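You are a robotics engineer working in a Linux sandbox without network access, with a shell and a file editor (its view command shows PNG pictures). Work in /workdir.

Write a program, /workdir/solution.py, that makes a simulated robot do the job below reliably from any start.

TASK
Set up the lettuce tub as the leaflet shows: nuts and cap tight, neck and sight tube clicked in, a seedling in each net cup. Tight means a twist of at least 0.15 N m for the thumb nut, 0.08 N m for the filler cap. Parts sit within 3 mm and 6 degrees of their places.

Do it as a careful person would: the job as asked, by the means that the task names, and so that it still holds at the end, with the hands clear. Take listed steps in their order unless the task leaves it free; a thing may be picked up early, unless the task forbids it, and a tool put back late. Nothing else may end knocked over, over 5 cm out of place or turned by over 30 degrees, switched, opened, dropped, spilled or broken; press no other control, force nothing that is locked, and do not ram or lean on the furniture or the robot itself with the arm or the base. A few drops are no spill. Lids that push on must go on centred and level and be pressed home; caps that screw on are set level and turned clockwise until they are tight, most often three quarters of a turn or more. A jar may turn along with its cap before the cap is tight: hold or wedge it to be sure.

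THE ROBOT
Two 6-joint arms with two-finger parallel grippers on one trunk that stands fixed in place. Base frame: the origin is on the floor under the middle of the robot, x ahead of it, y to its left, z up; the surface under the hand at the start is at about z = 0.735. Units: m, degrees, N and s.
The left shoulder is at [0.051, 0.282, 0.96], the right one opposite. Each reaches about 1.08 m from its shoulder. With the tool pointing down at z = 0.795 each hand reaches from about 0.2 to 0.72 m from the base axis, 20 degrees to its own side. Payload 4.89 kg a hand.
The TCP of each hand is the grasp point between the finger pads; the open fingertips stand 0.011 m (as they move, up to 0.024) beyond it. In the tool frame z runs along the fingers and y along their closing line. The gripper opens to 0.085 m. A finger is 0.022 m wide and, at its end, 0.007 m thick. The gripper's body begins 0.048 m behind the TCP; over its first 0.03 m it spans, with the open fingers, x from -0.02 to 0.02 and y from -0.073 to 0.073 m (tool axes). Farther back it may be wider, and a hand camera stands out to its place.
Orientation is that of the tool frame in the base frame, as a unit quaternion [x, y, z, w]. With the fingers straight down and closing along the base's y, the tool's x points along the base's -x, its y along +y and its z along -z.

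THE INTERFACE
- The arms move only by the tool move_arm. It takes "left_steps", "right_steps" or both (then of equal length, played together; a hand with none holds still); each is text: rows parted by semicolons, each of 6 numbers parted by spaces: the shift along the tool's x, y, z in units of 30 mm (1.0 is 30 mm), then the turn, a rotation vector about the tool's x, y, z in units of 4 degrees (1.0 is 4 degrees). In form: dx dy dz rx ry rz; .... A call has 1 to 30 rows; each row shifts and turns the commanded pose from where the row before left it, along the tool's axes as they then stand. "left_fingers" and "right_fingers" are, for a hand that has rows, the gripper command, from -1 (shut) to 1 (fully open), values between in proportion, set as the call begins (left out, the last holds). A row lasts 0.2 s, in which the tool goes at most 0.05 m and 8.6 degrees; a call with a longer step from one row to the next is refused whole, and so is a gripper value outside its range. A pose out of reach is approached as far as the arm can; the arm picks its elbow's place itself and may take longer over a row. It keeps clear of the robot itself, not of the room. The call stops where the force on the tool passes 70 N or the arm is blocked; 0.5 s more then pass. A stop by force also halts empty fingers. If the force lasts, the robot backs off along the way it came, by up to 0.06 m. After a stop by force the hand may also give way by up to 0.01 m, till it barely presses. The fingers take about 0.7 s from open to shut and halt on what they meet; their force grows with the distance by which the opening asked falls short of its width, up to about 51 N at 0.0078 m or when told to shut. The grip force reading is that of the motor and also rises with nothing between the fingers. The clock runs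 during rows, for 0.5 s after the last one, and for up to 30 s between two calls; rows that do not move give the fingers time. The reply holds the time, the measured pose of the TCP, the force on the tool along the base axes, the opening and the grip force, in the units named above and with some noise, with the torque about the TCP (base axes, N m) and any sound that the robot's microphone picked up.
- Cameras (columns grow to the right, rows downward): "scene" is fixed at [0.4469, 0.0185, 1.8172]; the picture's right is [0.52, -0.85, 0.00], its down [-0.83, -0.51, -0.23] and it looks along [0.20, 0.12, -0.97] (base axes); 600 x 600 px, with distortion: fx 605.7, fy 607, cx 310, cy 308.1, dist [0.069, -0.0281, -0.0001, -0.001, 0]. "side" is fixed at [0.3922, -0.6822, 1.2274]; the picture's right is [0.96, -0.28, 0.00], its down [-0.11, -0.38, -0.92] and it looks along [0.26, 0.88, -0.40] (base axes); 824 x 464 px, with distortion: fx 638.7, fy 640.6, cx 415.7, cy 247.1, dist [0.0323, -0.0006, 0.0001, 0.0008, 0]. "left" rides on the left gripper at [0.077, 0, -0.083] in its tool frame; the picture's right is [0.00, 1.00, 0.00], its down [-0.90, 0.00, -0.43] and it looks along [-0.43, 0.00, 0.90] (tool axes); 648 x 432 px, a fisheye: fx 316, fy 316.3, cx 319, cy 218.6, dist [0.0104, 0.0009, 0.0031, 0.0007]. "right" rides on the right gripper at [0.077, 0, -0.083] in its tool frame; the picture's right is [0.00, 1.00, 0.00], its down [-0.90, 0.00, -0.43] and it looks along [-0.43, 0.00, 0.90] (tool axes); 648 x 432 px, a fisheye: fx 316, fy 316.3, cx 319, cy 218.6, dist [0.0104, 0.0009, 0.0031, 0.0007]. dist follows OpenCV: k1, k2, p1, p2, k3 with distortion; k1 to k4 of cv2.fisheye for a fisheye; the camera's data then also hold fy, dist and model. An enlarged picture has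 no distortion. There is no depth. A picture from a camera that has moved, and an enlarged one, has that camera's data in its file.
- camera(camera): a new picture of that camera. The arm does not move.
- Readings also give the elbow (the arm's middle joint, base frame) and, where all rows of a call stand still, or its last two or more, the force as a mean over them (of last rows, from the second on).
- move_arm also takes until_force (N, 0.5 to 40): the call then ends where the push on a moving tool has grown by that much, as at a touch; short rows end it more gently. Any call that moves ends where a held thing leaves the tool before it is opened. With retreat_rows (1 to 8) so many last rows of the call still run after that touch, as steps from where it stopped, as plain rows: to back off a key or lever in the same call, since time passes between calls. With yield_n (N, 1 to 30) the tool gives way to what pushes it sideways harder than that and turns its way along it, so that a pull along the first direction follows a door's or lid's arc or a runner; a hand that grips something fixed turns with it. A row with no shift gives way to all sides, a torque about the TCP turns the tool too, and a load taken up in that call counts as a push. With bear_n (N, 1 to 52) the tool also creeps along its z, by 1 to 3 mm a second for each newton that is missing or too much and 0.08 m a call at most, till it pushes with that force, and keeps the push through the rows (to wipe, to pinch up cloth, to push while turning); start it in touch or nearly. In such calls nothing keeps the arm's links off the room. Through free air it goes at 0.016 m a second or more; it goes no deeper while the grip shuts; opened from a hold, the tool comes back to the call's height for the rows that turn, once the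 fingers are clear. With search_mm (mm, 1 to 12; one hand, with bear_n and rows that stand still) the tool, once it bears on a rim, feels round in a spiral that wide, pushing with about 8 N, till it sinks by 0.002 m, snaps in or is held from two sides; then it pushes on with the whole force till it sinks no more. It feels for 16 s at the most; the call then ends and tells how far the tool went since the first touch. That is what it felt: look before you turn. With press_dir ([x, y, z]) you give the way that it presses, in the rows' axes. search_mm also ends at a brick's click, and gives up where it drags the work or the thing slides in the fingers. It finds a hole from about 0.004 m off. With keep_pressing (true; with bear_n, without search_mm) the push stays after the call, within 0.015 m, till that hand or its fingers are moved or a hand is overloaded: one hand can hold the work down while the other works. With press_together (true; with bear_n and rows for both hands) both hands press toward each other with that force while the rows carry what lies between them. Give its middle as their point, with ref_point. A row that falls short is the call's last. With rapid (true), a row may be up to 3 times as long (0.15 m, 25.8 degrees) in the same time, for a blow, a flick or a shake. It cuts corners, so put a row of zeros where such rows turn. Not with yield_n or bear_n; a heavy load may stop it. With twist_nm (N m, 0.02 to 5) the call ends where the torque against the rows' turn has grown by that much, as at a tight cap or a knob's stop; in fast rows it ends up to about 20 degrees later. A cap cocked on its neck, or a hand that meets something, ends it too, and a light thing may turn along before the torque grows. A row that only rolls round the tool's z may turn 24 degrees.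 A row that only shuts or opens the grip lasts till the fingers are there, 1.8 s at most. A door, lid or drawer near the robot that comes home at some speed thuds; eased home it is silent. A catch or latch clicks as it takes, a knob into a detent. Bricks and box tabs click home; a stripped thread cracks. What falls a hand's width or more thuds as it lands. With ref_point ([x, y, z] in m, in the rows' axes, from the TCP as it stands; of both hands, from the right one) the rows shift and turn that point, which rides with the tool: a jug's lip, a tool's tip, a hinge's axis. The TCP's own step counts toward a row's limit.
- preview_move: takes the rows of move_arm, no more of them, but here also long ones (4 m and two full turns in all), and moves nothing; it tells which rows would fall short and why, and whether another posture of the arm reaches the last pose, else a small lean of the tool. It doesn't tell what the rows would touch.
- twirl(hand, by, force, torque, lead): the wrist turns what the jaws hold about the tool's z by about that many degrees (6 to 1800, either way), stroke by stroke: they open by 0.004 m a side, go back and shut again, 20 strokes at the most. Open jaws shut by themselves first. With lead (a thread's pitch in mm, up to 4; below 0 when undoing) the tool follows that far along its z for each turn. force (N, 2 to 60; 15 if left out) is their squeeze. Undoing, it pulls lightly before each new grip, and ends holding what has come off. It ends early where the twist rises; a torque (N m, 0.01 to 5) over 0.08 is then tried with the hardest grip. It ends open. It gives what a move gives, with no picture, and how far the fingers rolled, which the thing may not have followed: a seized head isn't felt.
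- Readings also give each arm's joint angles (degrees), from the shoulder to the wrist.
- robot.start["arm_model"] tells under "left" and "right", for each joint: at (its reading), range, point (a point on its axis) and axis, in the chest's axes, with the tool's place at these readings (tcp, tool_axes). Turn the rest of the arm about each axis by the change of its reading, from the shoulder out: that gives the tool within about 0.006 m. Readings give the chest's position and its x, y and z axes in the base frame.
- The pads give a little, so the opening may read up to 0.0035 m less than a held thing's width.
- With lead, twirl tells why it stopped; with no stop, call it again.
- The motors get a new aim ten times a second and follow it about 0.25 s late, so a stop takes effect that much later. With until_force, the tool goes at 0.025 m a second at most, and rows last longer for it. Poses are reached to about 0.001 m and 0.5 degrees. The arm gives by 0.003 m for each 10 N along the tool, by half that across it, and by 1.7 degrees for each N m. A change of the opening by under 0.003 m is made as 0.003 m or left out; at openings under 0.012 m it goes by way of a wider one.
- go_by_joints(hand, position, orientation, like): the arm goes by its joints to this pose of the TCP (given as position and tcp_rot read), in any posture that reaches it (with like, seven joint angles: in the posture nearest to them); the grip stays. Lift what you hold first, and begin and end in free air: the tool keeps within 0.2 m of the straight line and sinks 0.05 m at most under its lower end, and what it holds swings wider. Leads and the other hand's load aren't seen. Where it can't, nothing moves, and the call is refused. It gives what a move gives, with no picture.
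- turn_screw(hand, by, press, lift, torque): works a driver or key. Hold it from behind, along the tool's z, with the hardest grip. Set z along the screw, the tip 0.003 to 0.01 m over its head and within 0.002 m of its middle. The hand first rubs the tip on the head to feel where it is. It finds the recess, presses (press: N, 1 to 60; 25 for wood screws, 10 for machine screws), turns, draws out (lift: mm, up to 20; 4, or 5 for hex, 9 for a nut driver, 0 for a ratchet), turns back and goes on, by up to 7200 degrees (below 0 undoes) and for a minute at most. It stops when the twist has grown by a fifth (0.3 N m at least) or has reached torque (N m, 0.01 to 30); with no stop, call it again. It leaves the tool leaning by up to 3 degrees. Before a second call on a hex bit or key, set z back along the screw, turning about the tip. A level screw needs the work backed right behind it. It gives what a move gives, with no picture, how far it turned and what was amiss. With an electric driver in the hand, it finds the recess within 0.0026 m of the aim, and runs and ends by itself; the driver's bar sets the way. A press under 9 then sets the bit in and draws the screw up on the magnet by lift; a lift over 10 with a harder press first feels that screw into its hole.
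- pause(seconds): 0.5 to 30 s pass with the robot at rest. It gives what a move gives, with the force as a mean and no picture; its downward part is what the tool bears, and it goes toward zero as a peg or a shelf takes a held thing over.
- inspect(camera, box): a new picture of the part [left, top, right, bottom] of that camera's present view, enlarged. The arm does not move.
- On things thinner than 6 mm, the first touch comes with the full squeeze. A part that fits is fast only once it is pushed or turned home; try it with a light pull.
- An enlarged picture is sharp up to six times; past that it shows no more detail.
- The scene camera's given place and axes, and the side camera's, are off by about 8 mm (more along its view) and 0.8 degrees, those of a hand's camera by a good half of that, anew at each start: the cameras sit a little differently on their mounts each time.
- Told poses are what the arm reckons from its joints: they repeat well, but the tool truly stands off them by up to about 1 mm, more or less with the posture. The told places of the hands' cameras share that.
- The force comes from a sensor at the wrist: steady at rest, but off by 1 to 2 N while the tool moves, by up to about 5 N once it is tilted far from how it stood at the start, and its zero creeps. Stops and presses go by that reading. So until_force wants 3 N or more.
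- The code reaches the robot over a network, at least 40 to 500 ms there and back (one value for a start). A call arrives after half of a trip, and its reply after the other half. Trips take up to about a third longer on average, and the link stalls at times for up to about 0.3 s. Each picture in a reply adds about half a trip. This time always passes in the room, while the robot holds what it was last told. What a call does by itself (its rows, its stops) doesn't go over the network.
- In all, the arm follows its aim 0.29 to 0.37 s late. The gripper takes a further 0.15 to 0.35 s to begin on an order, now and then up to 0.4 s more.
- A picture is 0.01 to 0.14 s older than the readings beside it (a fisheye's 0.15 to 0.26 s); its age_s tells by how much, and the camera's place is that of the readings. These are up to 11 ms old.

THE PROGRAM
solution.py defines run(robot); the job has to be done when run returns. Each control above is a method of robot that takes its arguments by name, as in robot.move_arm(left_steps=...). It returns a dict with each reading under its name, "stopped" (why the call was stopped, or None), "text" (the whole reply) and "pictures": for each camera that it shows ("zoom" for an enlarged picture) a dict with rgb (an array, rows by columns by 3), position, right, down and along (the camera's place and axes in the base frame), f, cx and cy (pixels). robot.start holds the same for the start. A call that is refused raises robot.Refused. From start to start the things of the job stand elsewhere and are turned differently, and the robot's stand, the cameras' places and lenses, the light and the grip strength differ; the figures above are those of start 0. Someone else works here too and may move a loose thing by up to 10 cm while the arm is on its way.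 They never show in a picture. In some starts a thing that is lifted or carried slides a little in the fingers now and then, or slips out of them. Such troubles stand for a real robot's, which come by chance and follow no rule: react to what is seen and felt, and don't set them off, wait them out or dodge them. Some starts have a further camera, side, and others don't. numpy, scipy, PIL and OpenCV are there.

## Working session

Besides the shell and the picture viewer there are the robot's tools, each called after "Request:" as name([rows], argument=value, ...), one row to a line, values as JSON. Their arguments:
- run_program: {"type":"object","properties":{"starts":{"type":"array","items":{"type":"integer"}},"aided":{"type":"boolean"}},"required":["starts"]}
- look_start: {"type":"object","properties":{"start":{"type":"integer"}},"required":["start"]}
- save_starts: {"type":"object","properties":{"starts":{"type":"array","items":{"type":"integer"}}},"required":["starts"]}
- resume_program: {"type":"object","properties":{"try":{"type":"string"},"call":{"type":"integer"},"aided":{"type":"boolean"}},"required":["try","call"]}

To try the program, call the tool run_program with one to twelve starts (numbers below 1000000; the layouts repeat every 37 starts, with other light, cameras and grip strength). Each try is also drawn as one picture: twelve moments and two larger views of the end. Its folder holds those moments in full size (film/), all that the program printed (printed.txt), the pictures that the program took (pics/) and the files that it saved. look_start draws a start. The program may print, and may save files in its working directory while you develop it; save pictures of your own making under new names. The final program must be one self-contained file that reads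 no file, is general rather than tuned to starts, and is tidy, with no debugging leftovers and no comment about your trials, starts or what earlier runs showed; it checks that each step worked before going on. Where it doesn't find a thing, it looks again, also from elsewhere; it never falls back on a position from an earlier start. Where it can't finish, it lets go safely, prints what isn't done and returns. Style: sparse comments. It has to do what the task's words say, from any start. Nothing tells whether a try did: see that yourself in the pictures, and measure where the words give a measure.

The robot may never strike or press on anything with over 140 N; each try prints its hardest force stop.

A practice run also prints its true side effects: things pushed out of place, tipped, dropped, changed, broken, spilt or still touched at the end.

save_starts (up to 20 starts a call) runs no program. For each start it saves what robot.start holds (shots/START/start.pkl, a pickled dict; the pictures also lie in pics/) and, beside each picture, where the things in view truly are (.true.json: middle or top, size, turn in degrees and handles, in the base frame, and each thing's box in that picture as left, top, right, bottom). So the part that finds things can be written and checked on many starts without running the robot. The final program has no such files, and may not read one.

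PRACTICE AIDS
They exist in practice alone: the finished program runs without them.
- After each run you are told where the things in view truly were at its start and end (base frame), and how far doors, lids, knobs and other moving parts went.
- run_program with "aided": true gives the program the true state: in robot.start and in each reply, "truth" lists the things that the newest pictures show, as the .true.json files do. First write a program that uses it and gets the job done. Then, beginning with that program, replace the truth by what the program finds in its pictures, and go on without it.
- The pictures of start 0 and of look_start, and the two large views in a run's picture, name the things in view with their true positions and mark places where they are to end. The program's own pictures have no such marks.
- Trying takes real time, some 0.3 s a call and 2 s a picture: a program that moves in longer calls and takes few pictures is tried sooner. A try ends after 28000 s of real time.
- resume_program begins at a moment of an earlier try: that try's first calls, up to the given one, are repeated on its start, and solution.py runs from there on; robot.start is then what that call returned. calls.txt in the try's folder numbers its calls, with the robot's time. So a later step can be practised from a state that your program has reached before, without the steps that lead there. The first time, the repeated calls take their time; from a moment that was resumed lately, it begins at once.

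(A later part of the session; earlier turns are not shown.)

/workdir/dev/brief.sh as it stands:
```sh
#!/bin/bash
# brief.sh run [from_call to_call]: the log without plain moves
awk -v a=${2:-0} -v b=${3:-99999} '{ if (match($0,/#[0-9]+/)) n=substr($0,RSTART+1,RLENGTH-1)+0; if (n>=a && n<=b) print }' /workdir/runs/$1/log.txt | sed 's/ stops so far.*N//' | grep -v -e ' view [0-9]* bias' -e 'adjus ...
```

Request:
run_program(starts=[20,21,22,23,40,41,42,43], aided=true)

```text
start 20: the program ran to its end; ended at 1578 s after 607 calls; force stops 0; side effects: none; picture: runs/035_start20/film.png
truly, at the start (base frame, m): level float middle [0.427, -0.265, 0.783], turned -107.0 degrees; holed tub lid middle [0.705, 0.41, 0.77], turned 0.0 degrees; net cup middle [0.673, -0.098, 0.767], turned -90.0 degrees; lettuce seedling middle [0.83, 0.304, 0.786], turned -90.0 degrees; net cup middle [0.487, -0.13, 0.758], turned -153.0 degrees; lettuce seedling middle [0.831, 0.235, 0.786], turned -23.0 degrees; net cup middle [0.575, -0.195, 0.767], turned 80.0 degrees; lettuce seedling middle [0.797, 0.174, 0.786], turned 9.0 degrees; net cup middle [0.745, -0.085, 0.767], turned -90.0 degrees; lettuce seedling middle [0.83, 0.096, 0.786], turned 111.0 degrees; net cup middle [0.745, -0.17, 0.767], turned -90.0 degrees; lettuce seedling middle [0.829, 0.025, 0.786], turned 178.0 degrees; net cup middle [0.752, -0.27, 0.767], turned 150.0 degrees; lettuce seedling middle [0.829, -0.046, 0.786], turned -115.0 degrees; thumb nut middle [0.613, -0.082, 0.751], turned -81.0 degrees; thumb nut middle [0.411, -0.137, 0.742], turned 1.0 degrees
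truly, at the end (base frame, m): level float middle [0.608, 0.03, 0.796], turned -95.0 degrees; holed tub lid middle [0.66, 0.13, 0.83], turned -91.0 degrees; net cup middle [0.707, 0.155, 0.809], turned 0.0 degrees; lettuce seedling middle [0.615, 0.096, 0.831], turned -76.0 degrees; net cup middle [0.615, 0.156, 0.809], turned 117.0 degrees; lettuce seedling middle [0.616, 0.155, 0.831], turned -68.0 degrees; net cup middle [0.616, 0.219, 0.809], turned 131.0 degrees; lettuce seedling middle [0.708, 0.217, 0.831], turned -16.0 degrees; net cup middle [0.708, 0.217, 0.809], turned -61.0 degrees; lettuce seedling middle [0.705, 0.094, 0.831], turned 102.0 degrees; net cup middle [0.706, 0.093, 0.809], turned 171.0 degrees; lettuce seedling middle [0.614, 0.218, 0.831], turned 164.0 degrees; net cup middle [0.614, 0.095, 0.809], turned -170.0 degrees; lettuce seedling middle [0.705, 0.153, 0.831], turned -138.0 degrees; thumb nut middle [0.661, 0.258, 0.827], turned -83.0 degrees; thumb nut middle [0.659, 0.002, 0.827], turned -17.0 degrees

start 21: the program ran to its end; ended at 1292 s after 490 calls; force stops 0; side effects: none; picture: runs/035_start21/film.png
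truly, at the start (base frame, m): level float middle [0.601, -0.252, 0.792], turned 170.0 degrees; holed tub lid middle [0.705, 0.36, 0.77], turned 0.0 degrees; net cup middle [0.66, -0.135, 0.767], turned -90.0 degrees; lettuce seedling middle [0.83, 0.254, 0.786], turned -90.0 degrees; net cup middle [0.66, -0.22, 0.767], turned -90.0 degrees; lettuce seedling middle [0.79, 0.184, 0.786], turned -64.0 degrees; net cup middle [0.464, -0.168, 0.758], turned 108.0 degrees; lettuce seedling middle [0.831, 0.116, 0.786], turned 44.0 degrees; net cup middle [0.745, -0.135, 0.767], turned -90.0 degrees; lettuce seedling middle [0.83, 0.046, 0.786], turned 111.0 degrees; net cup middle [0.769, -0.206, 0.767], turned 79.0 degrees; lettuce seedling middle [0.829, -0.025, 0.786], turned 178.0 degrees; net cup middle [0.745, -0.305, 0.767], turned -90.0 degrees; lettuce seedling middle [0.829, -0.096, 0.786], turned -115.0 degrees; thumb nut middle [0.559, -0.177, 0.751], turned -69.0 degrees; thumb nut middle [0.517, -0.319, 0.742], turned -38.0 degrees
truly, at the end (base frame, m): level float middle [0.608, -0.02, 0.796], turned -151.0 degrees; holed tub lid middle [0.661, 0.08, 0.83], turned -90.0 degrees; net cup middle [0.707, 0.167, 0.809], turned -150.0 degrees; lettuce seedling middle [0.615, 0.043, 0.831], turned -75.0 degrees; net cup middle [0.708, 0.105, 0.809], turned -45.0 degrees; lettuce seedling middle [0.616, 0.106, 0.831], turned -99.0 degrees; net cup middle [0.615, 0.106, 0.809], turned 47.0 degrees; lettuce seedling middle [0.708, 0.166, 0.831], turned -31.0 degrees; net cup middle [0.707, 0.043, 0.809], turned 169.0 degrees; lettuce seedling middle [0.707, 0.044, 0.831], turned 102.0 degrees; net cup middle [0.616, 0.168, 0.809], turned 139.0 degrees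; lettuce seedling middle [0.706, 0.104, 0.831], turned -115.0 degrees; net cup middle [0.616, 0.044, 0.809], turned -58.0 degrees; lettuce seedling middle [0.614, 0.168, 0.831], turned -165.0 degrees; thumb nut middle [0.661, -0.048, 0.827], turned -68.0 degrees; thumb nut middle [0.661, 0.208, 0.827], turned -10.0 degrees

start 22: the program ran to its end; ended at 1527 s after 565 calls; force stops 0; side effects: none; picture: runs/035_start22/film.png
truly, at the start (base frame, m): level float middle [0.51, -0.106, 0.783], turned 3.0 degrees; holed tub lid middle [0.755, 0.46, 0.77], turned 0.0 degrees; net cup middle [0.71, -0.035, 0.767], turned -90.0 degrees; lettuce seedling middle [0.88, 0.354, 0.786], turned -90.0 degrees; net cup middle [0.71, -0.12, 0.767], turned -90.0 degrees; lettuce seedling middle [0.881, 0.285, 0.786], turned -23.0 degrees; net cup middle [0.612, -0.145, 0.767], turned 76.0 degrees; lettuce seedling middle [0.881, 0.216, 0.786], turned 44.0 degrees; net cup middle [0.795, -0.035, 0.767], turned -90.0 degrees; lettuce seedling middle [0.88, 0.146, 0.786], turned 111.0 degrees; net cup middle [0.806, -0.138, 0.767], turned 84.0 degrees; lettuce seedling middle [0.879, 0.075, 0.786], turned 178.0 degrees; net cup middle [0.82, -0.218, 0.767], turned 47.0 degrees; lettuce seedling middle [0.893, -0.035, 0.786], turned 21.0 degrees; thumb nut middle [0.592, -0.052, 0.751], turned -50.0 degrees; thumb nut middle [0.65, -0.224, 0.751], turned 146.0 degrees
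truly, at the end (base frame, m): level float middle [0.66, 0.079, 0.796], turned 18.0 degrees; holed tub lid middle [0.711, 0.178, 0.83], turned -90.0 degrees; net cup middle [0.758, 0.205, 0.809], turned 45.0 degrees; lettuce seedling middle [0.666, 0.141, 0.831], turned -75.0 degrees; net cup middle [0.758, 0.142, 0.809], turned -120.0 degrees; lettuce seedling middle [0.666, 0.203, 0.831], turned -63.0 degrees; net cup middle [0.666, 0.142, 0.809], turned 121.0 degrees; lettuce seedling middle [0.759, 0.203, 0.831], turned -75.0 degrees; net cup middle [0.758, 0.266, 0.809], turned -45.0 degrees; lettuce seedling middle [0.757, 0.267, 0.831], turned 162.0 degrees; net cup middle [0.666, 0.266, 0.809], turned 164.0 degrees; lettuce seedling middle [0.758, 0.144, 0.831], turned 105.0 degrees; net cup middle [0.665, 0.203, 0.809], turned 1.0 degrees; lettuce seedling middle [0.668, 0.266, 0.831], turned 28.0 degrees; thumb nut middle [0.712, 0.307, 0.827], turned -4.0 degrees; thumb nut middle [0.711, 0.051, 0.827], turned -155.0 degrees

start 23: the program ran to its end; ended at 1526 s after 546 calls; force stops 0; side effects: none; picture: runs/035_start23/film.png
truly, at the start (base frame, m): level float middle [0.625, -0.03, 0.792], turned 149.0 degrees; holed tub lid middle [0.755, 0.51, 0.77], turned 0.0 degrees; net cup middle [0.71, 0.015, 0.767], turned -90.0 degrees; lettuce seedling middle [0.88, 0.404, 0.786], turned -90.0 degrees; net cup middle [0.718, -0.096, 0.767], turned 165.0 degrees; lettuce seedling middle [0.881, 0.335, 0.786], turned -23.0 degrees; net cup middle [0.433, -0.023, 0.758], turned -27.0 degrees; lettuce seedling middle [0.881, 0.266, 0.786], turned 44.0 degrees; net cup middle [0.795, 0.015, 0.767], turned -90.0 degrees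; lettuce seedling middle [0.88, 0.196, 0.786], turned 111.0 degrees; net cup middle [0.795, -0.07, 0.767], turned -90.0 degrees; lettuce seedling middle [0.879, 0.125, 0.786], turned 178.0 degrees; net cup middle [0.891, -0.189, 0.767], turned 79.0 degrees; lettuce seedling middle [0.879, 0.054, 0.786], turned -115.0 degrees; thumb nut middle [0.739, -0.176, 0.751], turned -147.0 degrees; thumb nut middle [0.542, -0.049, 0.742], turned 169.0 degrees
truly, at the end (base frame, m): level float middle [0.657, 0.129, 0.796], turned 133.0 degrees; holed tub lid middle [0.71, 0.228, 0.83], turned -90.0 degrees; net cup middle [0.756, 0.254, 0.809], turned 44.0 degrees; lettuce seedling middle [0.665, 0.194, 0.831], turned 45.0 degrees; net cup middle [0.665, 0.253, 0.809], turned 161.0 degrees; lettuce seedling middle [0.665, 0.252, 0.831], turned -77.0 degrees; net cup middle [0.665, 0.315, 0.809], turned 17.0 degrees; lettuce seedling middle [0.757, 0.315, 0.831], turned -15.0 degrees; net cup middle [0.756, 0.316, 0.809], turned -57.0 degrees; lettuce seedling middle [0.756, 0.193, 0.831], turned 103.0 degrees; net cup middle [0.756, 0.191, 0.809], turned -126.0 degrees; lettuce seedling middle [0.754, 0.255, 0.831], turned 91.0 degrees; net cup middle [0.665, 0.192, 0.809], turned 109.0 degrees; lettuce seedling middle [0.665, 0.316, 0.831], turned -16.0 degrees; thumb nut middle [0.71, 0.101, 0.827], turned 133.0 degrees; thumb nut middle [0.71, 0.357, 0.827], turned -171.0 degrees

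start 40: the program ran to its end; ended at 1518 s after 573 calls; force stops 0; side effects: none; picture: runs/035_start40/film.png
truly, at the start (base frame, m): level float middle [0.356, -0.01, 0.783], turned 4.0 degrees; holed tub lid middle [0.655, 0.51, 0.77], turned 0.0 degrees; net cup middle [0.592, -0.033, 0.767], turned 160.0 degrees; lettuce seedling middle [0.78, 0.404, 0.786], turned -90.0 degrees; net cup middle [0.422, -0.013, 0.758], turned -166.0 degrees; lettuce seedling middle [0.781, 0.335, 0.786], turned -23.0 degrees; net cup middle [0.651, -0.157, 0.767], turned 45.0 degrees; lettuce seedling middle [0.781, 0.266, 0.786], turned 44.0 degrees; net cup middle [0.684, 0.026, 0.767], turned -72.0 degrees; lettuce seedling middle [0.78, 0.196, 0.786], turned 111.0 degrees; net cup middle [0.723, -0.06, 0.767], turned 96.0 degrees; lettuce seedling middle [0.779, 0.125, 0.786], turned 178.0 degrees; net cup middle [0.739, -0.168, 0.767], turned -122.0 degrees; lettuce seedling middle [0.779, 0.054, 0.786], turned -115.0 degrees; thumb nut middle [0.555, -0.118, 0.751], turned 118.0 degrees; thumb nut middle [0.507, 0.011, 0.751], turned -109.0 degrees
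truly, at the end (base frame, m): level float middle [0.56, 0.128, 0.796], turned -45.0 degrees; holed tub lid middle [0.611, 0.228, 0.83], turned -90.0 degrees; net cup middle [0.657, 0.315, 0.809], turned -171.0 degrees; lettuce seedling middle [0.566, 0.193, 0.831], turned 44.0 degrees; net cup middle [0.658, 0.191, 0.809], turned 163.0 degrees; lettuce seedling middle [0.566, 0.252, 0.831], turned -63.0 degrees; net cup middle [0.566, 0.253, 0.809], turned 36.0 degrees; lettuce seedling middle [0.658, 0.253, 0.831], turned -77.0 degrees; net cup middle [0.658, 0.254, 0.809], turned 21.0 degrees; lettuce seedling middle [0.657, 0.315, 0.831], turned 163.0 degrees; net cup middle [0.566, 0.315, 0.809], turned 141.0 degrees; lettuce seedling middle [0.658, 0.194, 0.831], turned 89.0 degrees; net cup middle [0.566, 0.192, 0.809], turned -107.0 degrees; lettuce seedling middle [0.566, 0.315, 0.831], turned -16.0 degrees; thumb nut middle [0.611, 0.101, 0.827], turned 83.0 degrees; thumb nut middle [0.611, 0.357, 0.827], turned -71.0 degrees

start 41: the program ran to its end; ended at 1398 s after 540 calls; force stops 0; side effects: none; picture: runs/035_start41/film.png
truly, at the start (base frame, m): level float middle [0.425, -0.058, 0.783], turned 111.0 degrees; holed tub lid middle [0.655, 0.56, 0.77], turned 0.0 degrees; net cup middle [0.538, 0.003, 0.767], turned 5.0 degrees; lettuce seedling middle [0.78, 0.454, 0.786], turned -90.0 degrees; net cup middle [0.623, -0.044, 0.767], turned -82.0 degrees; lettuce seedling middle [0.781, 0.384, 0.786], turned -23.0 degrees; net cup middle [0.441, 0.009, 0.758], turned 12.0 degrees; lettuce seedling middle [0.781, 0.316, 0.786], turned 44.0 degrees; net cup middle [0.695, 0.065, 0.767], turned -90.0 degrees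; lettuce seedling middle [0.78, 0.246, 0.786], turned 111.0 degrees; net cup middle [0.695, -0.02, 0.767], turned -90.0 degrees; lettuce seedling middle [0.779, 0.175, 0.786], turned 178.0 degrees; net cup middle [0.695, -0.105, 0.767], turned -90.0 degrees; lettuce seedling middle [0.78, 0.104, 0.786], turned -115.0 degrees; thumb nut middle [0.354, 0.008, 0.742], turned 56.0 degrees; thumb nut middle [0.481, -0.145, 0.744], turned 19.0 degrees
truly, at the end (base frame, m): level float middle [0.558, 0.179, 0.796], turned 93.0 degrees; holed tub lid middle [0.61, 0.279, 0.83], turned -90.0 degrees; net cup middle [0.565, 0.367, 0.809], turned 35.0 degrees; lettuce seedling middle [0.656, 0.241, 0.831], turned -76.0 degrees; net cup middle [0.564, 0.305, 0.809], turned -81.0 degrees; lettuce seedling middle [0.566, 0.367, 0.831], turned 11.0 degrees; net cup middle [0.657, 0.305, 0.809], turned 87.0 degrees; lettuce seedling middle [0.565, 0.305, 0.831], turned 43.0 degrees; net cup middle [0.657, 0.367, 0.809], turned -59.0 degrees; lettuce seedling middle [0.656, 0.367, 0.831], turned 177.0 degrees; net cup middle [0.657, 0.242, 0.809], turned -105.0 degrees; lettuce seedling middle [0.656, 0.304, 0.831], turned -153.0 degrees; net cup middle [0.564, 0.243, 0.809], turned 0.0 degrees; lettuce seedling middle [0.566, 0.243, 0.831], turned 42.0 degrees; thumb nut middle [0.61, 0.408, 0.827], turned 99.0 degrees; thumb nut middle [0.611, 0.152, 0.827], turned 27.0 degrees

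start 42: the program ran to its end; ended at 1521 s after 498 calls; force stops 0; side effects: none; picture: runs/035_start42/film.png
truly, at the start (base frame, m): level float middle [0.68, -0.13, 0.792], turned -90.0 degrees; holed tub lid middle [0.805, 0.36, 0.77], turned 0.0 degrees; net cup middle [0.569, -0.265, 0.758], turned -96.0 degrees; lettuce seedling middle [0.93, 0.254, 0.786], turned -90.0 degrees; net cup middle [0.76, -0.195, 0.767], turned -22.0 degrees; lettuce seedling middle [0.931, 0.184, 0.786], turned -23.0 degrees; net cup middle [0.731, -0.299, 0.767], turned 62.0 degrees; lettuce seedling middle [0.931, 0.116, 0.786], turned 44.0 degrees; net cup middle [0.845, -0.135, 0.767], turned -90.0 degrees; lettuce seedling middle [0.93, 0.046, 0.786], turned 111.0 degrees; net cup middle [0.845, -0.22, 0.767], turned -90.0 degrees; lettuce seedling middle [0.929, -0.025, 0.786], turned 178.0 degrees; net cup middle [0.958, -0.187, 0.767], turned -1.0 degrees; lettuce seedling middle [0.783, -0.128, 0.786], turned -177.0 degrees; thumb nut middle [0.647, -0.184, 0.751], turned -88.0 degrees; thumb nut middle [0.485, -0.244, 0.742], turned -64.0 degrees
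truly, at the end (base frame, m): level float middle [0.708, -0.021, 0.796], turned -92.0 degrees; holed tub lid middle [0.76, 0.08, 0.83], turned -90.0 degrees; net cup middle [0.715, 0.044, 0.809], turned -35.0 degrees; lettuce seedling middle [0.715, 0.044, 0.831], turned -78.0 degrees; net cup middle [0.806, 0.044, 0.809], turned -112.0 degrees; lettuce seedling middle [0.713, 0.105, 0.831], turned -61.0 degrees; net cup middle [0.714, 0.168, 0.809], turned 122.0 degrees; lettuce seedling middle [0.808, 0.105, 0.831], turned 40.0 degrees; net cup middle [0.807, 0.168, 0.809], turned -30.0 degrees; lettuce seedling middle [0.804, 0.169, 0.831], turned 162.0 degrees; net cup middle [0.807, 0.105, 0.809], turned 0.0 degrees; lettuce seedling middle [0.805, 0.043, 0.831], turned -166.0 degrees; net cup middle [0.714, 0.105, 0.809], turned -45.0 degrees; lettuce seedling middle [0.714, 0.169, 0.831], turned -164.0 degrees; thumb nut middle [0.761, 0.207, 0.827], turned -79.0 degrees; thumb nut middle [0.76, -0.049, 0.827], turned -67.0 degrees

start 43: the program ran to its end; ended at 1827 s after 780 calls; force stops 0; side effects: none; picture: runs/035_start43/film.png
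truly, at the start (base frame, m): level float middle [0.574, -0.177, 0.749], turned -90.0 degrees; holed tub lid middle [0.805, 0.46, 0.77], turned 0.0 degrees; net cup middle [0.735, -0.041, 0.767], turned 86.0 degrees; lettuce seedling middle [0.93, 0.354, 0.786], turned -90.0 degrees; net cup middle [0.76, -0.12, 0.767], turned -90.0 degrees; lettuce seedling middle [0.931, 0.284, 0.786], turned -23.0 degrees; net cup middle [0.76, -0.205, 0.767], turned -90.0 degrees; lettuce seedling middle [0.931, 0.216, 0.786], turned 44.0 degrees; net cup middle [0.845, -0.035, 0.767], turned -90.0 degrees; lettuce seedling middle [0.93, 0.146, 0.786], turned 111.0 degrees; net cup middle [0.845, -0.12, 0.767], turned -90.0 degrees; lettuce seedling middle [0.929, 0.075, 0.786], turned 178.0 degrees; net cup middle [0.845, -0.205, 0.767], turned -90.0 degrees; lettuce seedling middle [0.929, 0.004, 0.786], turned -115.0 degrees; thumb nut middle [0.504, -0.163, 0.742], turned -32.0 degrees; thumb nut middle [0.684, -0.236, 0.751], turned -68.0 degrees
truly, at the end (base frame, m): level float middle [0.709, 0.08, 0.796], turned -136.0 degrees; holed tub lid middle [0.76, 0.178, 0.83], turned -90.0 degrees; net cup middle [0.807, 0.265, 0.809], turned 30.0 degrees; lettuce seedling middle [0.713, 0.203, 0.831], turned -77.0 degrees; net cup middle [0.715, 0.266, 0.809], turned -83.0 degrees; lettuce seedling middle [0.715, 0.142, 0.831], turned 43.0 degrees; net cup middle [0.714, 0.204, 0.809], turned -34.0 degrees; lettuce seedling middle [0.808, 0.202, 0.831], turned -77.0 degrees; net cup middle [0.806, 0.141, 0.809], turned -100.0 degrees; lettuce seedling middle [0.713, 0.265, 0.831], turned 162.0 degrees; net cup middle [0.807, 0.204, 0.809], turned -61.0 degrees; lettuce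 seedling middle [0.805, 0.267, 0.831], turned 163.0 degrees; net cup middle [0.715, 0.142, 0.809], turned -76.0 degrees; lettuce seedling middle [0.806, 0.14, 0.831], turned -5.0 degrees; thumb nut middle [0.76, 0.307, 0.827], turned 4.0 degrees; thumb nut middle [0.76, 0.051, 0.827], turned 24.0 degrees
```

```bash
cd /workdir && for s in 20 21 22 23 40 41 42 43; do echo "== $s"; grep -v '^        ' runs/035_start$s/log.txt | grep -e Trying -e 'end:' -e Stopped -e Error -e DROPPED -e FAILED | cut -c1-160; grep -o "HEARD.*" runs/035_start$s/log.txt | sort | uniq -c | tr '\n' ' '; echo; grep -c 'torque asked' runs/035_start$s/log.txt; done; cat dev/t_end.py; ls runs/035_start20 runs/035_start20/film
```

```text
== 20
 825.7 #254 Trying again: the hand did not arrive (stopped in row 21 (right hand): the held thing left the tool; the commanded pose is now the measured one).
 897.6 #289 Trying again: the hand did not arrive (stopped in row 11 (left hand): the held thing left the tool; the commanded pose is now the measured one).
1578.2 #607 end: real 2383 s, cpu 85 s
      2 HEARD 'snap' 
3
== 21
1007.5 #326 Trying again: the hand did not arrive (stopped in row 8 (right hand): the held thing left the tool; the commanded pose is now the measured one).
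1291.8 #490 end: real 2149 s, cpu 53 s
      2 HEARD 'snap'       1 HEARD 'thud' 
3
== 22
 788.6 #218 Trying again: the grip missed the filler cap.
1129.1 #352 Trying again: the hand did not arrive (stopped in row 6 (left hand): the held thing left the tool; the commanded pose is now the measured one).
1527.1 #565 end: real 2512 s, cpu 64 s
      1 HEARD 'pop'       3 HEARD 'snap' 
3
== 23
 809.5 #206 Trying again: the sight tube did not go in.
1526.1 #546 end: real 2649 s, cpu 56 s
      2 HEARD 'snap' 
3
== 40
1517.5 #573 end: real 2525 s, cpu 68 s
      2 HEARD 'snap' 
3
== 41
1181.8 #414 Trying again: the seedling sits badly in the fingers.
1397.9 #540 end: real 2221 s, cpu 62 s
      2 HEARD 'snap' 
3
== 42
 802.9 #212 Trying again: the filler cap sits badly in the fingers.
1521.1 #498 end: real 2392 s, cpu 54 s
      2 HEARD 'snap' 
3
== 43
1257.2 #454 Trying again: the seedling sits badly in the fingers.
1743.3 #722 Trying again: the hand did not arrive (stopped in row 4 (left hand): the held thing left the tool; the commanded pose is now the measured one).
1827.1 #780 end: real 2782 s, cpu 112 s
      2 HEARD 'snap' 
3
# end state from the last truth lists (aided runs): worst offset mm / tilt per kind
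exec(open('dev/lab.py').read())
for run in sys.argv[1:]:
    R=records(run); T=max([R[n]['truth'] for n in sorted(R)[-8:]][::-1],key=len); lid=[t for t in T if 'lid' in t['name']]
    if not lid: print(run,'no lid'); continue
    L=Thing(LID,np.array(lid[0]['centre']),turn(UP*(lid[0]['yaw']+90))); s=''
    for name,at,z,off in (('level float',[RING_AT],.796,0),('thumb nut',STUDS,.827,0),('net cup',CUPS_AT,.809,0),('lettuce seedling',CUPS_AT,.831,1.2)):
        ts=[t for t in T if t['name']==name and abs(t['centre'][2]-z)<.0025]
        d=[min(norm(L.local(t['centre']-off*MM*heading(t['yaw']))[:2]-a) for a in at) for t in ts]
        s+=' %s %d/%d %.1fmm t%d |'%(name.split()[-1],len(ts),len(at),max(d,default=0),max([t['tilt'] for t in ts],default=0))
    print(run,s)
runs/035_start20:
calls.txt
film
film.png
log.txt
pics
printed.txt
solution.py
views.pkl

runs/035_start20/film:
00_0s.png
01_35s.png
02_65s.png
03_105s.png
04_135s.png
05_252s.png
06_394s.png
07_659s.png
08_812s.png
09_1184s.png
10_1381s.png
11_1578s.png
```

```bash
cd /workdir && python3 dev/t_end.py 035_start20 035_start21 035_start22 035_start23 035_start40 035_start41 035_start42 035_start43; grep -n -B3 -A3 thud runs/035_start21/log.txt | cut -c1-220
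```

```text
035_start20  float 1/1 2.0mm t0 | nut 2/2 1.2mm t0 | cup 6/6 1.0mm t0 | seedling 6/6 2.7mm t0 |
035_start21  float 1/1 1.0mm t0 | nut 2/2 0.0mm t0 | cup 6/6 1.4mm t0 | seedling 6/6 1.7mm t0 |
035_start22  float 1/1 1.4mm t0 | nut 2/2 1.4mm t0 | cup 6/6 1.4mm t0 | seedling 6/6 2.0mm t0 |
035_start23  float 1/1 1.4mm t0 | nut 2/2 1.0mm t0 | cup 6/6 1.4mm t0 | seedling 6/6 2.0mm t0 |
035_start40  float 1/1 1.0mm t0 | nut 2/2 1.0mm t0 | cup 6/6 1.4mm t0 | seedling 6/6 1.8mm t0 |
035_start41  float 1/1 0.0mm t0 | nut 2/2 1.4mm t0 | cup 6/6 1.4mm t0 | seedling 6/6 1.4mm t0 |
035_start42  float 1/1 1.0mm t0 | nut 2/2 1.4mm t0 | cup 6/6 1.4mm t0 | seedling 6/6 2.1mm t0 |
035_start43  float 1/1 2.2mm t0 | nut 2/2 1.0mm t0 | cup 6/6 1.4mm t0 | seedling 6/6 2.2mm t0 |
464-        adjusted [ 0.21 -0.42  0.5 ] [ 0.25 -0.05  0.13]
465-        #324 move r 1 {'fingers': 0.06} [  92.7 -385.8  -10.5] F [0. 0. 0.] w48.0 g12.6 
466-        #325 move r 4  [  92.8 -385.8   14.9] F [-0. -0. -0.] w48.0 g13.3 
467:        #326 move r 25  [  95.1 -377.9  113.9] F [ 0. -0.  0.] w45.0 g0.1 stopped in row 8 (right hand): the held thing left the tool; the commanded  HEARD 'thud'
468-1007.5 #326 Trying again: the hand did not arrive (stopped in row 8 (right hand): the held thing left the tool; the commanded pose is now the measured one).
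469-        #327 move r 9  [  95.1 -377.3  163.3] F [-0.  0. -1.] w45.0 g0.1 
470-        #328 move r 1 {'fingers': 0.46} [  95.1 -377.3  163.3] F [ 0.  0. -1.] w61.7 g0.1 
```

View /workdir/runs/035_start22/film.png

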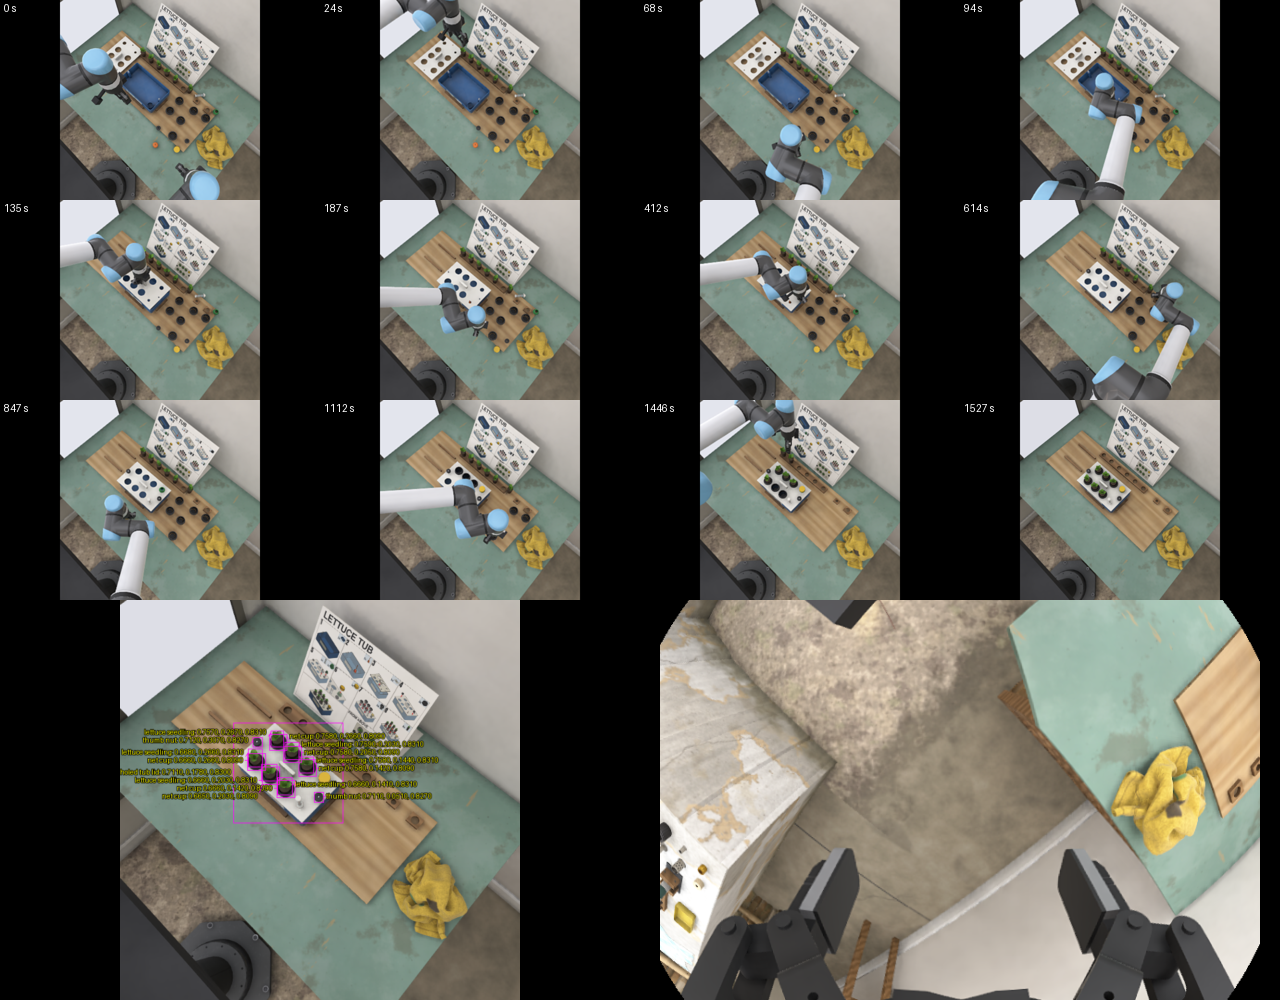

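```bash
cd /workdir && cat dev/b.sh dev/f.sh; dev/f.sh 035_start23 185 235 200 | head -90
```

```text
#!/bin/bash
W=${4:-170} dev/brief.sh $1 $2 $3 | grep -v -e "fingers: -0.[0-9]*}" -e 'drift' | sed -e 's/ F \[[^]]*\]//' -e 's/ s0.00//' -e 's/^[0-9.]* #/#/' -e 's/ [0-9.]*s$//' -e 's/{until_force: \([0-9]\)}/uf\1/' -e 's/stopped in row [0-9]* ([a-z]* hand): //' | grep -v 'uf[0-9] [^T]*g[0-9.]* $'
#!/bin/bash
awk -v a="$2" -v b="$3" '{ if (match($0,/#[0-9]+/)) n=substr($0,RSTART+1,RLENGTH-1)+0; if (n>=a && n<=b) print }' runs/$1/log.txt | grep -v -e adjusted -e '#[0-9]* view ' -e inplace -e '> None' | sed -e 's/^ *//' -e "s/'//g" -e 's/ F \[[^]]*\]//' | cut -c1-${4:-140}
#185 move l 3  [ -48.6 -102.7  107.6] w17.5 g50.8 
#186 move l 3  [ -49.5 -103.5  107.6] w17.5 g51.1 
#187 move l 3  [ -49.4 -103.4  107.6] w17.5 g50.4 
#188 move l 10 {until_force: 4} [ -49.2 -103.3   74.1] w17.5 g51.2 
#189 move l 10 {until_force: 4} [ -49.3 -103.6   70.9] w17.5 g50.6 stopped in row 7 (left hand): the force on the tool changed by as much as w
#190 move l 8 {bear_n: 8, search_mm: 4} [ -56.6 -100.8   65.2] w17.3 g51.2  the left tool went since the first touch: [-0.0073, 0.0028, -0.0059]
#191 move l 8  [-59.8 -98.8 102. ] w17.3 g50.6 
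#192 move l 9  [ -49.2 -103.4  107.8] w17.3 g50.8 
726.1 #193 align lid 1.29 lid@[ 1.  -2.6  5.7] t0 s0.00
726.1 #193 track [-1.11  0.55 -0.  ] yaw 0.14 view 49
#194 move l 3  [ -49.7 -102.4  108.3] w17.3 g50.8 
#195 move l 3  [ -50.4 -103.2  108.2] w17.3 g50.4 
#196 move l 10 {until_force: 4} [ -49.6 -103.5   90.1] w17.3 g50.5 stopped in row 6 (left hand): the force on the tool changed by as much as w
#197 move l 8 {bear_n: 8, search_mm: 4} [ -50.9 -103.    89.8] w17.3 g51.0  the left tool went since the first touch: [-0.0008, 0.0001, 0.0]
#198 move l 8 {bear_n: 8, search_mm: 4} [ -51.9 -102.6   89.9] w17.3 g50.6  the left tool went since the first touch: [-0.001, 0.0004, 0.0001]
#199 move l 5  [ -52.4 -102.2  103.7] w17.3 g50.1 
#200 move l 9  [ -50.3 -103.3  107.2] w17.3 g50.6 
769.9 #201 align lid 1.26 lid@[ 1.  -2.4  5.7] t0 s0.00
769.9 #201 track [ 0.01  0.21 -0.  ] yaw 0.12 view 50
#202 move l 3  [ -50.4 -102.9  107.2] w17.3 g50.8 
#203 move l 10 {until_force: 4} [ -50.3 -102.2   89.9] w17.3 g51.2 stopped in row 6 (left hand): the force on the tool changed by as much as w
#204 move l 8 {bear_n: 8, search_mm: 4} [ -50.1 -102.7   89.8] w17.3 g50.7  the left tool went since the first touch: [0.0, -0.0004, 0.0]
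#205 move l 8 {bear_n: 8, search_mm: 4} [ -50.9 -103.6   89.9] w17.3 g50.9  the left tool went since the first touch: [-0.0006, -0.0007, 0.0]
#206 move l 5  [ -51.  -103.7  103.7] w17.3 g51.1 
809.5 #206 Trying again: the sight tube did not go in.
#207 move l 9  [ -51.5 -103.9  153.8] w17.3 g51.5 
#208 move l 11  [-201.1  123.9   16.7] w17.3 g50.5 
#209 move l 15 {until_force: 3} [-201.   123.9  -14.5] w17.3 g50.4 stopped in row 13 (left hand): the force on the tool changed by as much as 
#210 move l 1 {fingers: -0.27} [-201.   123.9  -14.5] w30.8 g0.1 
#211 move l 4  [-201.6  123.8   45.4] w30.8 g0.0 
#212 move l 5 {fingers: 1.0} [-202.1  122.9  190.7] w85.3 g0.1 
#214 move l 6 {fingers: 1.0} [-195.5  125.6  103. ] w85.3 g0.0 
#216 move l 9 {fingers: 1.0} [-196.   125.2  103.2] w85.3 g0.0 
828.3 #217 examine tube@[-195.9  125.2  -79. ] t0 s0.91 -> tube@[-195.5  125.   -79. ] t0 s0.84 [52, 53]
828.3 #217 plan tube@[-195.5  125.   -79. ] t0 s0.84 0 -> left lean 0 width 18 open 31 lack 0.0 cost 1.8 tube@[ -50.8 -102.5    0.1] t0 s0.00 0.2s
#218 move l 5 {fingers: -0.27} [-195.4  125.5   39.8] w31.6 g0.0 
830.8 #219 confirm tube@[-196.3  125.   -79. ] t0 s0.79 [-0.74 -0.   -0.  ] shows 1.00
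#220 move l 3  [-196.5  124.9   40.1] w31.6 g0.0 
#221 move l 16 {until_force: 5} [-196.2  125.1  -14.9] w31.6 g0.1 
#222 move l 1 {fingers: -1.0} [-196.3  125.1  -14.9] w17.5 g50.2 
#223 move l 4  [-196.4  124.8   10.4] w17.5 g50.5 
#224 move l 21  [ -50.4 -102.4  106. ] w17.5 g51.0 
845.0 #225 align lid 1.27 lid@[ 1.  -2.5  5.8] t0 s0.00
845.0 #225 track [ 0.03 -0.14 -0.  ] yaw 0.12 view 55
#226 move l 3  [ -50.2 -102.3  105.8] w17.5 g50.9 
#227 move l 3  [ -51.3 -102.7  105.6] w17.5 g50.5 
#228 move l 10 {until_force: 4} [ -51.1 -102.8   73.8] w17.5 g50.7 
#229 move l 10 {until_force: 4} [ -50.8 -102.8   65.3] w17.5 g51.0 stopped in row 10 (left hand): the force on the tool changed by as much as 
#230 move l 8 {bear_n: 50} [ -48.8 -103.3   46.5] w17.3 g50.9  HEARD snap
#231 move l 1 {fingers: -0.27} [ -48.9 -103.2   45.4] w30.8 g0.1 
#232 move l 4  [ -50.4 -103.1   90.8] w30.8 g0.1 
#233 move l 12 {fingers: 1.0} [ 155.3 -216.4   90.6] w85.3 g0.0 
#235 move l 9 {fingers: 1.0} [ 155.9 -216.3   90.2] w85.3 g0.1 
```

```bash
cd /workdir && dev/f.sh 035_start23 168 186 170; echo; dev/b.sh 035_start22 208 275 150 | head -80
```

```text
#168 move r 1  [-216.9  107.    10.5] w16.7 g51.1 
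#169 move r 15 {until_force: 3} [-217.3  106.9  -22.8] w16.7 g50.2 stopped in row 14 (right hand): the force on the tool changed by as much as
#170 move r 1 {fingers: -0.27} [-217.3  106.9  -22.8] w30.8 g0.1 
#171 move r 4  [-217.1  106.9   37. ] w30.8 g0.1 
#172 move r 18 {fingers: 1.0} [-328.2 -784.9  261.8] w84.8 g0.1 
#173 move l 7 {fingers: 1.0} [-205.5  119.3  102.6] w85.3 g0.1 
#175 move l 9 {fingers: 1.0} [-204.1  120.6  102.8] w85.3 g0.0 
677.5 #176 examine tube@[-205.  120.  -79.] t0 s1.00 -> tube@[-201.2  123.2  -79. ] t0 s0.84 [45, 46]
677.5 #176 plan tube@[-201.2  123.2  -79. ] t0 s0.84 0 -> left lean 0 width 18 open 31 lack 0.0 cost 1.8 tube@[ -51.7 -102.2    0.1] t0 s0.00 0.1s
#177 move l 6 {fingers: -0.27} [-201.3  123.1   41.2] w30.8 g0.1 
680.3 #178 confirm tube@[-201.7  123.   -79. ] t0 s0.81 [-0.48 -0.19 -0.  ] shows 1.00
#179 move l 3  [-201.3  123.1   40.8] w30.8 g0.0 
#180 move l 16 {until_force: 5} [-201.3  123.1  -14.3] w30.8 g0.1 
#181 move l 1 {fingers: -1.0} [-201.3  123.1  -14.2] w17.5 g50.7 
#182 move l 4  [-201.6  123.    10.3] w17.5 g50.8 
#183 move l 21  [ -51.7 -102.3  107.5] w17.5 g51.0 
694.4 #184 align lid 1.26 lid@[ 1.8 -2.9  5.5] t0 s0.00
694.4 #184 track [ 2.05 -1.01 -0.  ] yaw 0.31 view 48
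#185 move l 3  [ -48.6 -102.7  107.6] w17.5 g50.8 
#186 move l 3  [ -49.5 -103.5  107.6] w17.5 g51.1 

#210 examine cap@[-127.6 -395.5 -71.2] t18 s0.95 -> cap@[-127.6 -395.5 -71.2] t18 s0.95 [51, 52]
#210 plan cap@[-127.6 -395.5 -71.2] t18 s0.95 0 -> right lean 0 width 35 open 48 lack 0.0 cost 2.0 cap@[-205. -60. -79.] t0
#211 move r 8 {fingers: 0.12} [-135.4 -389. 12.8] w48.3 g0.1 
#212 confirm cap@[-127.1 -394.3 -72. ] t18 s1.00 [ 0.11 0.13 -0.85] shows 1.00
#218 Trying again: the grip missed the filler cap.
#219 move r 1 {fingers: 0.12} [-136.7 -393.5 -42.8] w48.3 g0.0 
#226 examine cap@[-176. -357. -79.] t0 s0.88 -> cap@[-176.7 -355.8 -74.6] t15 s0.97 [55, 56]
#226 plan cap@[-176.7 -355.8 -74.6] t15 s0.97 0 -> right lean 0 width 35 open 48 lack 0.0 cost 1.9 cap@[-205. -60. -79.] t0
#227 move r 10 {fingers: 0.12} [-177.3 -363.1 5.9] w48.3 g0.0 
#228 confirm cap@[-176.7 -358.3 -78.5] t1 s1.00 [ 0.22 -0.45 -3.6 ] shows 1.00
#239 move r 14 uf3 [-205.2 -59.5 -52.4] w34.7 g39.7 TOUCH r11
#240 move r 1 {fingers: 0.12} [-205.2 -59.5 -52.3] w47.6 g0.0 
#245 examine cap@[-205. -60. -79.] t0 s1.00 -> cap@[-204.3 -59.3 -79. ] t0 s0.99 [58, 59]
#245 plan cap@[-204.3 -59.3 -79. ] t0 s0.99 0 -> right lean 0 width 35 open 48 lack 0.0 cost 1.7 cap@[ 54.5 -101.8 12.8] t0
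#246 move r 6 {fingers: 0.12} [-204.4 -59.7 2.2] w48.3 g0.1 
#247 confirm cap@[-204.1 -59.5 -79. ] t0 s1.00 [ 0.2 -0.29 0. ] shows 1.00
#252 load cap@[ 55.9 -102.4 35.6] t4 s0.89 [ 0.32 -0.66 0.19] [-0.19 -4.03 0.07] shows 0.98 view 61
#252 track [ 0.97 0.12 -0. ] yaw 0.97 view 61
#254 move r 12 uf4 [ 54.8 -101.8 45.6] w34.7 g39.3 TOUCH r11
#255 move r 1 {fingers: 0.12} [ 54.8 -101.8 45.6] w47.6 g0.2 HEARD snap
#261 move r 8 {bear_n: 50} [ 56.3 -101.4 30.5] w34.5 g24.0 
#262 move r 1 {fingers: 0.12} [ 57.1 -101.2 30.2] w48.3 g0.0 
#267 twir r 1 {by: 1800, lead: 2, force: 20, torque: 0.13} [ 55.9 -101.4 35. ] w51.3 g0.0 fingers rolled: 1060.0 strokes: 7
#268 twir r 1 {by: 1800, lead: 2, force: 20, torque: 0.13} [ 55.8 -101.4 35.2] w51.3 g0.1 the twist at the wrist rose to the torque as
#269 move r 1 {fingers: 0.12} [ 55.8 -101.4 35.2] w48.3 g0.0 
#274 examine cup@[ 87.9 -214.4 -70. ] t0 s0.89 -> cup@[ 88.3 -214.2 -70. ] t0 s0.89 [62, 63]
#274 plan cup@[ 88.3 -214.2 -70. ] t0 s0.89 0 -> left lean 0 width 49 open 62 lack 0.0 cost 1.7 cup@[ 46.3 86.2 -28.4] t0
```

```bash
cd /workdir && grep -n -e HEARD runs/035_start22/log.txt | cut -c1-260; awk '/#252 load/,/#270/' runs/035_start22/log.txt | cut -c1-230; awk '/#212 confirm/,/#219/' runs/035_start22/log.txt | cut -c1-200
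```

```text
253:        #186 move r 8 {'bear_n': 50} [ -51.5 -103.4   53.6] F [ 3. -6. 32.] w17.3 g40.7  HEARD 'snap'
281:        #204 move r 8 {'bear_n': 50} [  54.8 -100.7   32.6] F [-8. -5. 49.] w26.9 g40.9  HEARD 'snap'
352:        #254 move r 12 {'until_force': 4} [  54.8 -101.8   45.6] F [-1. -0.  0.] w34.7 g39.3 stopped in row 11 (right hand): the force on the tool changed by as much as HEARD 'pop'
353:        #255 move r 1 {'fingers': 0.12} [  54.8 -101.8   45.6] F [-1. -0. -0.] w47.6 g0.2  HEARD 'snap'
 853.1 #252 load cap@[  55.9 -102.4   35.6] t4 s0.89 [ 0.32 -0.66  0.19] [-0.19 -4.03  0.07] shows 0.98 view 61
 853.1 #252 align lid 1.22 lid@[ 1.8 -2.6  5.9] t0 s0.00
 853.1 #252 track [ 0.97  0.12 -0.  ] yaw 0.97 view 61
        adjusted [-0.18 -0.21  0.  ] [-0.08 -0.14 -0.02]
        #253 move r 5 {'until_force': 4} [  54.8 -101.9   53.3] F [-0. -1. -0.] w34.7 g40.1 
        adjusted [-0.38 -0.01  0.22] [-0.08 -0.14 -0.02]
        #254 move r 12 {'until_force': 4} [  54.8 -101.8   45.6] F [-1. -0.  0.] w34.7 g39.3 stopped in row 11 (right hand): the force on the tool changed by as much as HEARD 'pop'
        #255 move r 1 {'fingers': 0.12} [  54.8 -101.8   45.6] F [-1. -0. -0.] w47.6 g0.2  HEARD 'snap'
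        #256 move r 3  [  54.8 -101.8   45.6] F [-1. -1. -0.] w47.6 g0.1 
        #257 move r 3  [  56.3 -101.9   45.2] F [-1. -1. -0.] w47.6 g0.1 
        #258 move r 3  [  55.4 -101.3   45.6] F [-0. -1. -1.] w47.6 g0.0 
        adjusted [-0.1  0.4  0. ] [0. 0. 0.]
        #259 move r 6 {'until_force': 4} [  55.1 -101.7   33.5] F [ 0. -0. -0.] w47.6 g0.1 
        #260 move r 1 {'fingers': -0.3} [  55.1 -101.7   33.6] F [-0. -0. -0.] w34.5 g23.4 
        #261 move r 8 {'bear_n': 50} [  56.3 -101.4   30.5] F [-13.  -8.  50.] w34.5 g24.0 
        #262 move r 1 {'fingers': 0.12} [  57.1 -101.2   30.2] F [-0.  0. -1.] w48.3 g0.0 
        #263 move r 3  [  55.8 -101.1   41.6] F [-0. -1. -1.] w48.3 g0.0 
        #264 move r 3  [  54.9 -102.1   41.6] F [-1. -1. -0.] w48.3 g0.0 
        #265 move r 3  [  55.9 -101.3   42.6] F [-0. -0. -1.] w48.3 g0.0 
        #266 move r 3  [  55.  -102.    41.9] F [-0. -1.  0.] w48.3 g0.1 
        adjusted [-0.5  -0.3  -0.14] [0. 0. 0.]
        #267 twir r 1 {'by': 1800, 'lead': 2, 'force': 20, 'torque': 0.13} [  55.9 -101.4   35. ] F [ 0. -0.  0.] w51.3 g0.0  fingers rolled: 1060.0 strokes: 7
        #268 twir r 1 {'by': 1800, 'lead': 2, 'force': 20, 'torque': 0.13} [  55.8 -101.4   35.2] F [-0. -1. -1.] w51.3 g0.1 the twist at the wrist rose to the torque asked for fingers rolled: 18.0 strokes: 2
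        #269 move r 1 {'fingers': 0.12} [  55.8 -101.4   35.2] F [ 0. -0. -1.] w48.3 g0.0 
        #270 move r 5  [  55.9 -101.3   95. ] F [ 0.  0. -1.] w48.3 g0.0 
 776.3 #212 confirm cap@[-127.1 -394.3  -72. ] t18 s1.00 [ 0.11  0.13 -0.85] shows 1.00
        #213 move r 4  [-136.6 -394.3   13.1] F [-2.  0. -0.] w48.3 g0.0 
        #214 move r 3  [-136.7 -392.8   11.8] F [-2. -0. -1.] w48.3 g0.1 
        #215 move r 3  [-135.8 -393.5   13. ] F [-2.  0. -0.] w48.3 g0.0 
        adjusted [ 0.73 -0.23  0.1 ] [ 0.03  0.55 -0.07]
        #216 move r 17 {'until_force': 5} [-136.1 -392.8  -43.4] F [-1. -0.  0.] w48.3 g0.1 
        #217 move r 3  [-136.7 -393.5  -42.8] F [-1. -1.  0.] w48.3 g0.2 
        adjusted [-0.17 -0.23  0.52] [-0.05 -0.22 -0.02]
        #218 move r 1 {'fingers': -0.34} [-136.7 -393.5  -42.8] F [-1. -1.  0.] w28.3 g0.0 
 788.6 #218 Trying again: the grip missed the filler cap.
        #219 move r 1 {'fingers': 0.12} [-136.7 -393.5  -42.8] F [-1. -1.  0.] w48.3 g0.0 
```

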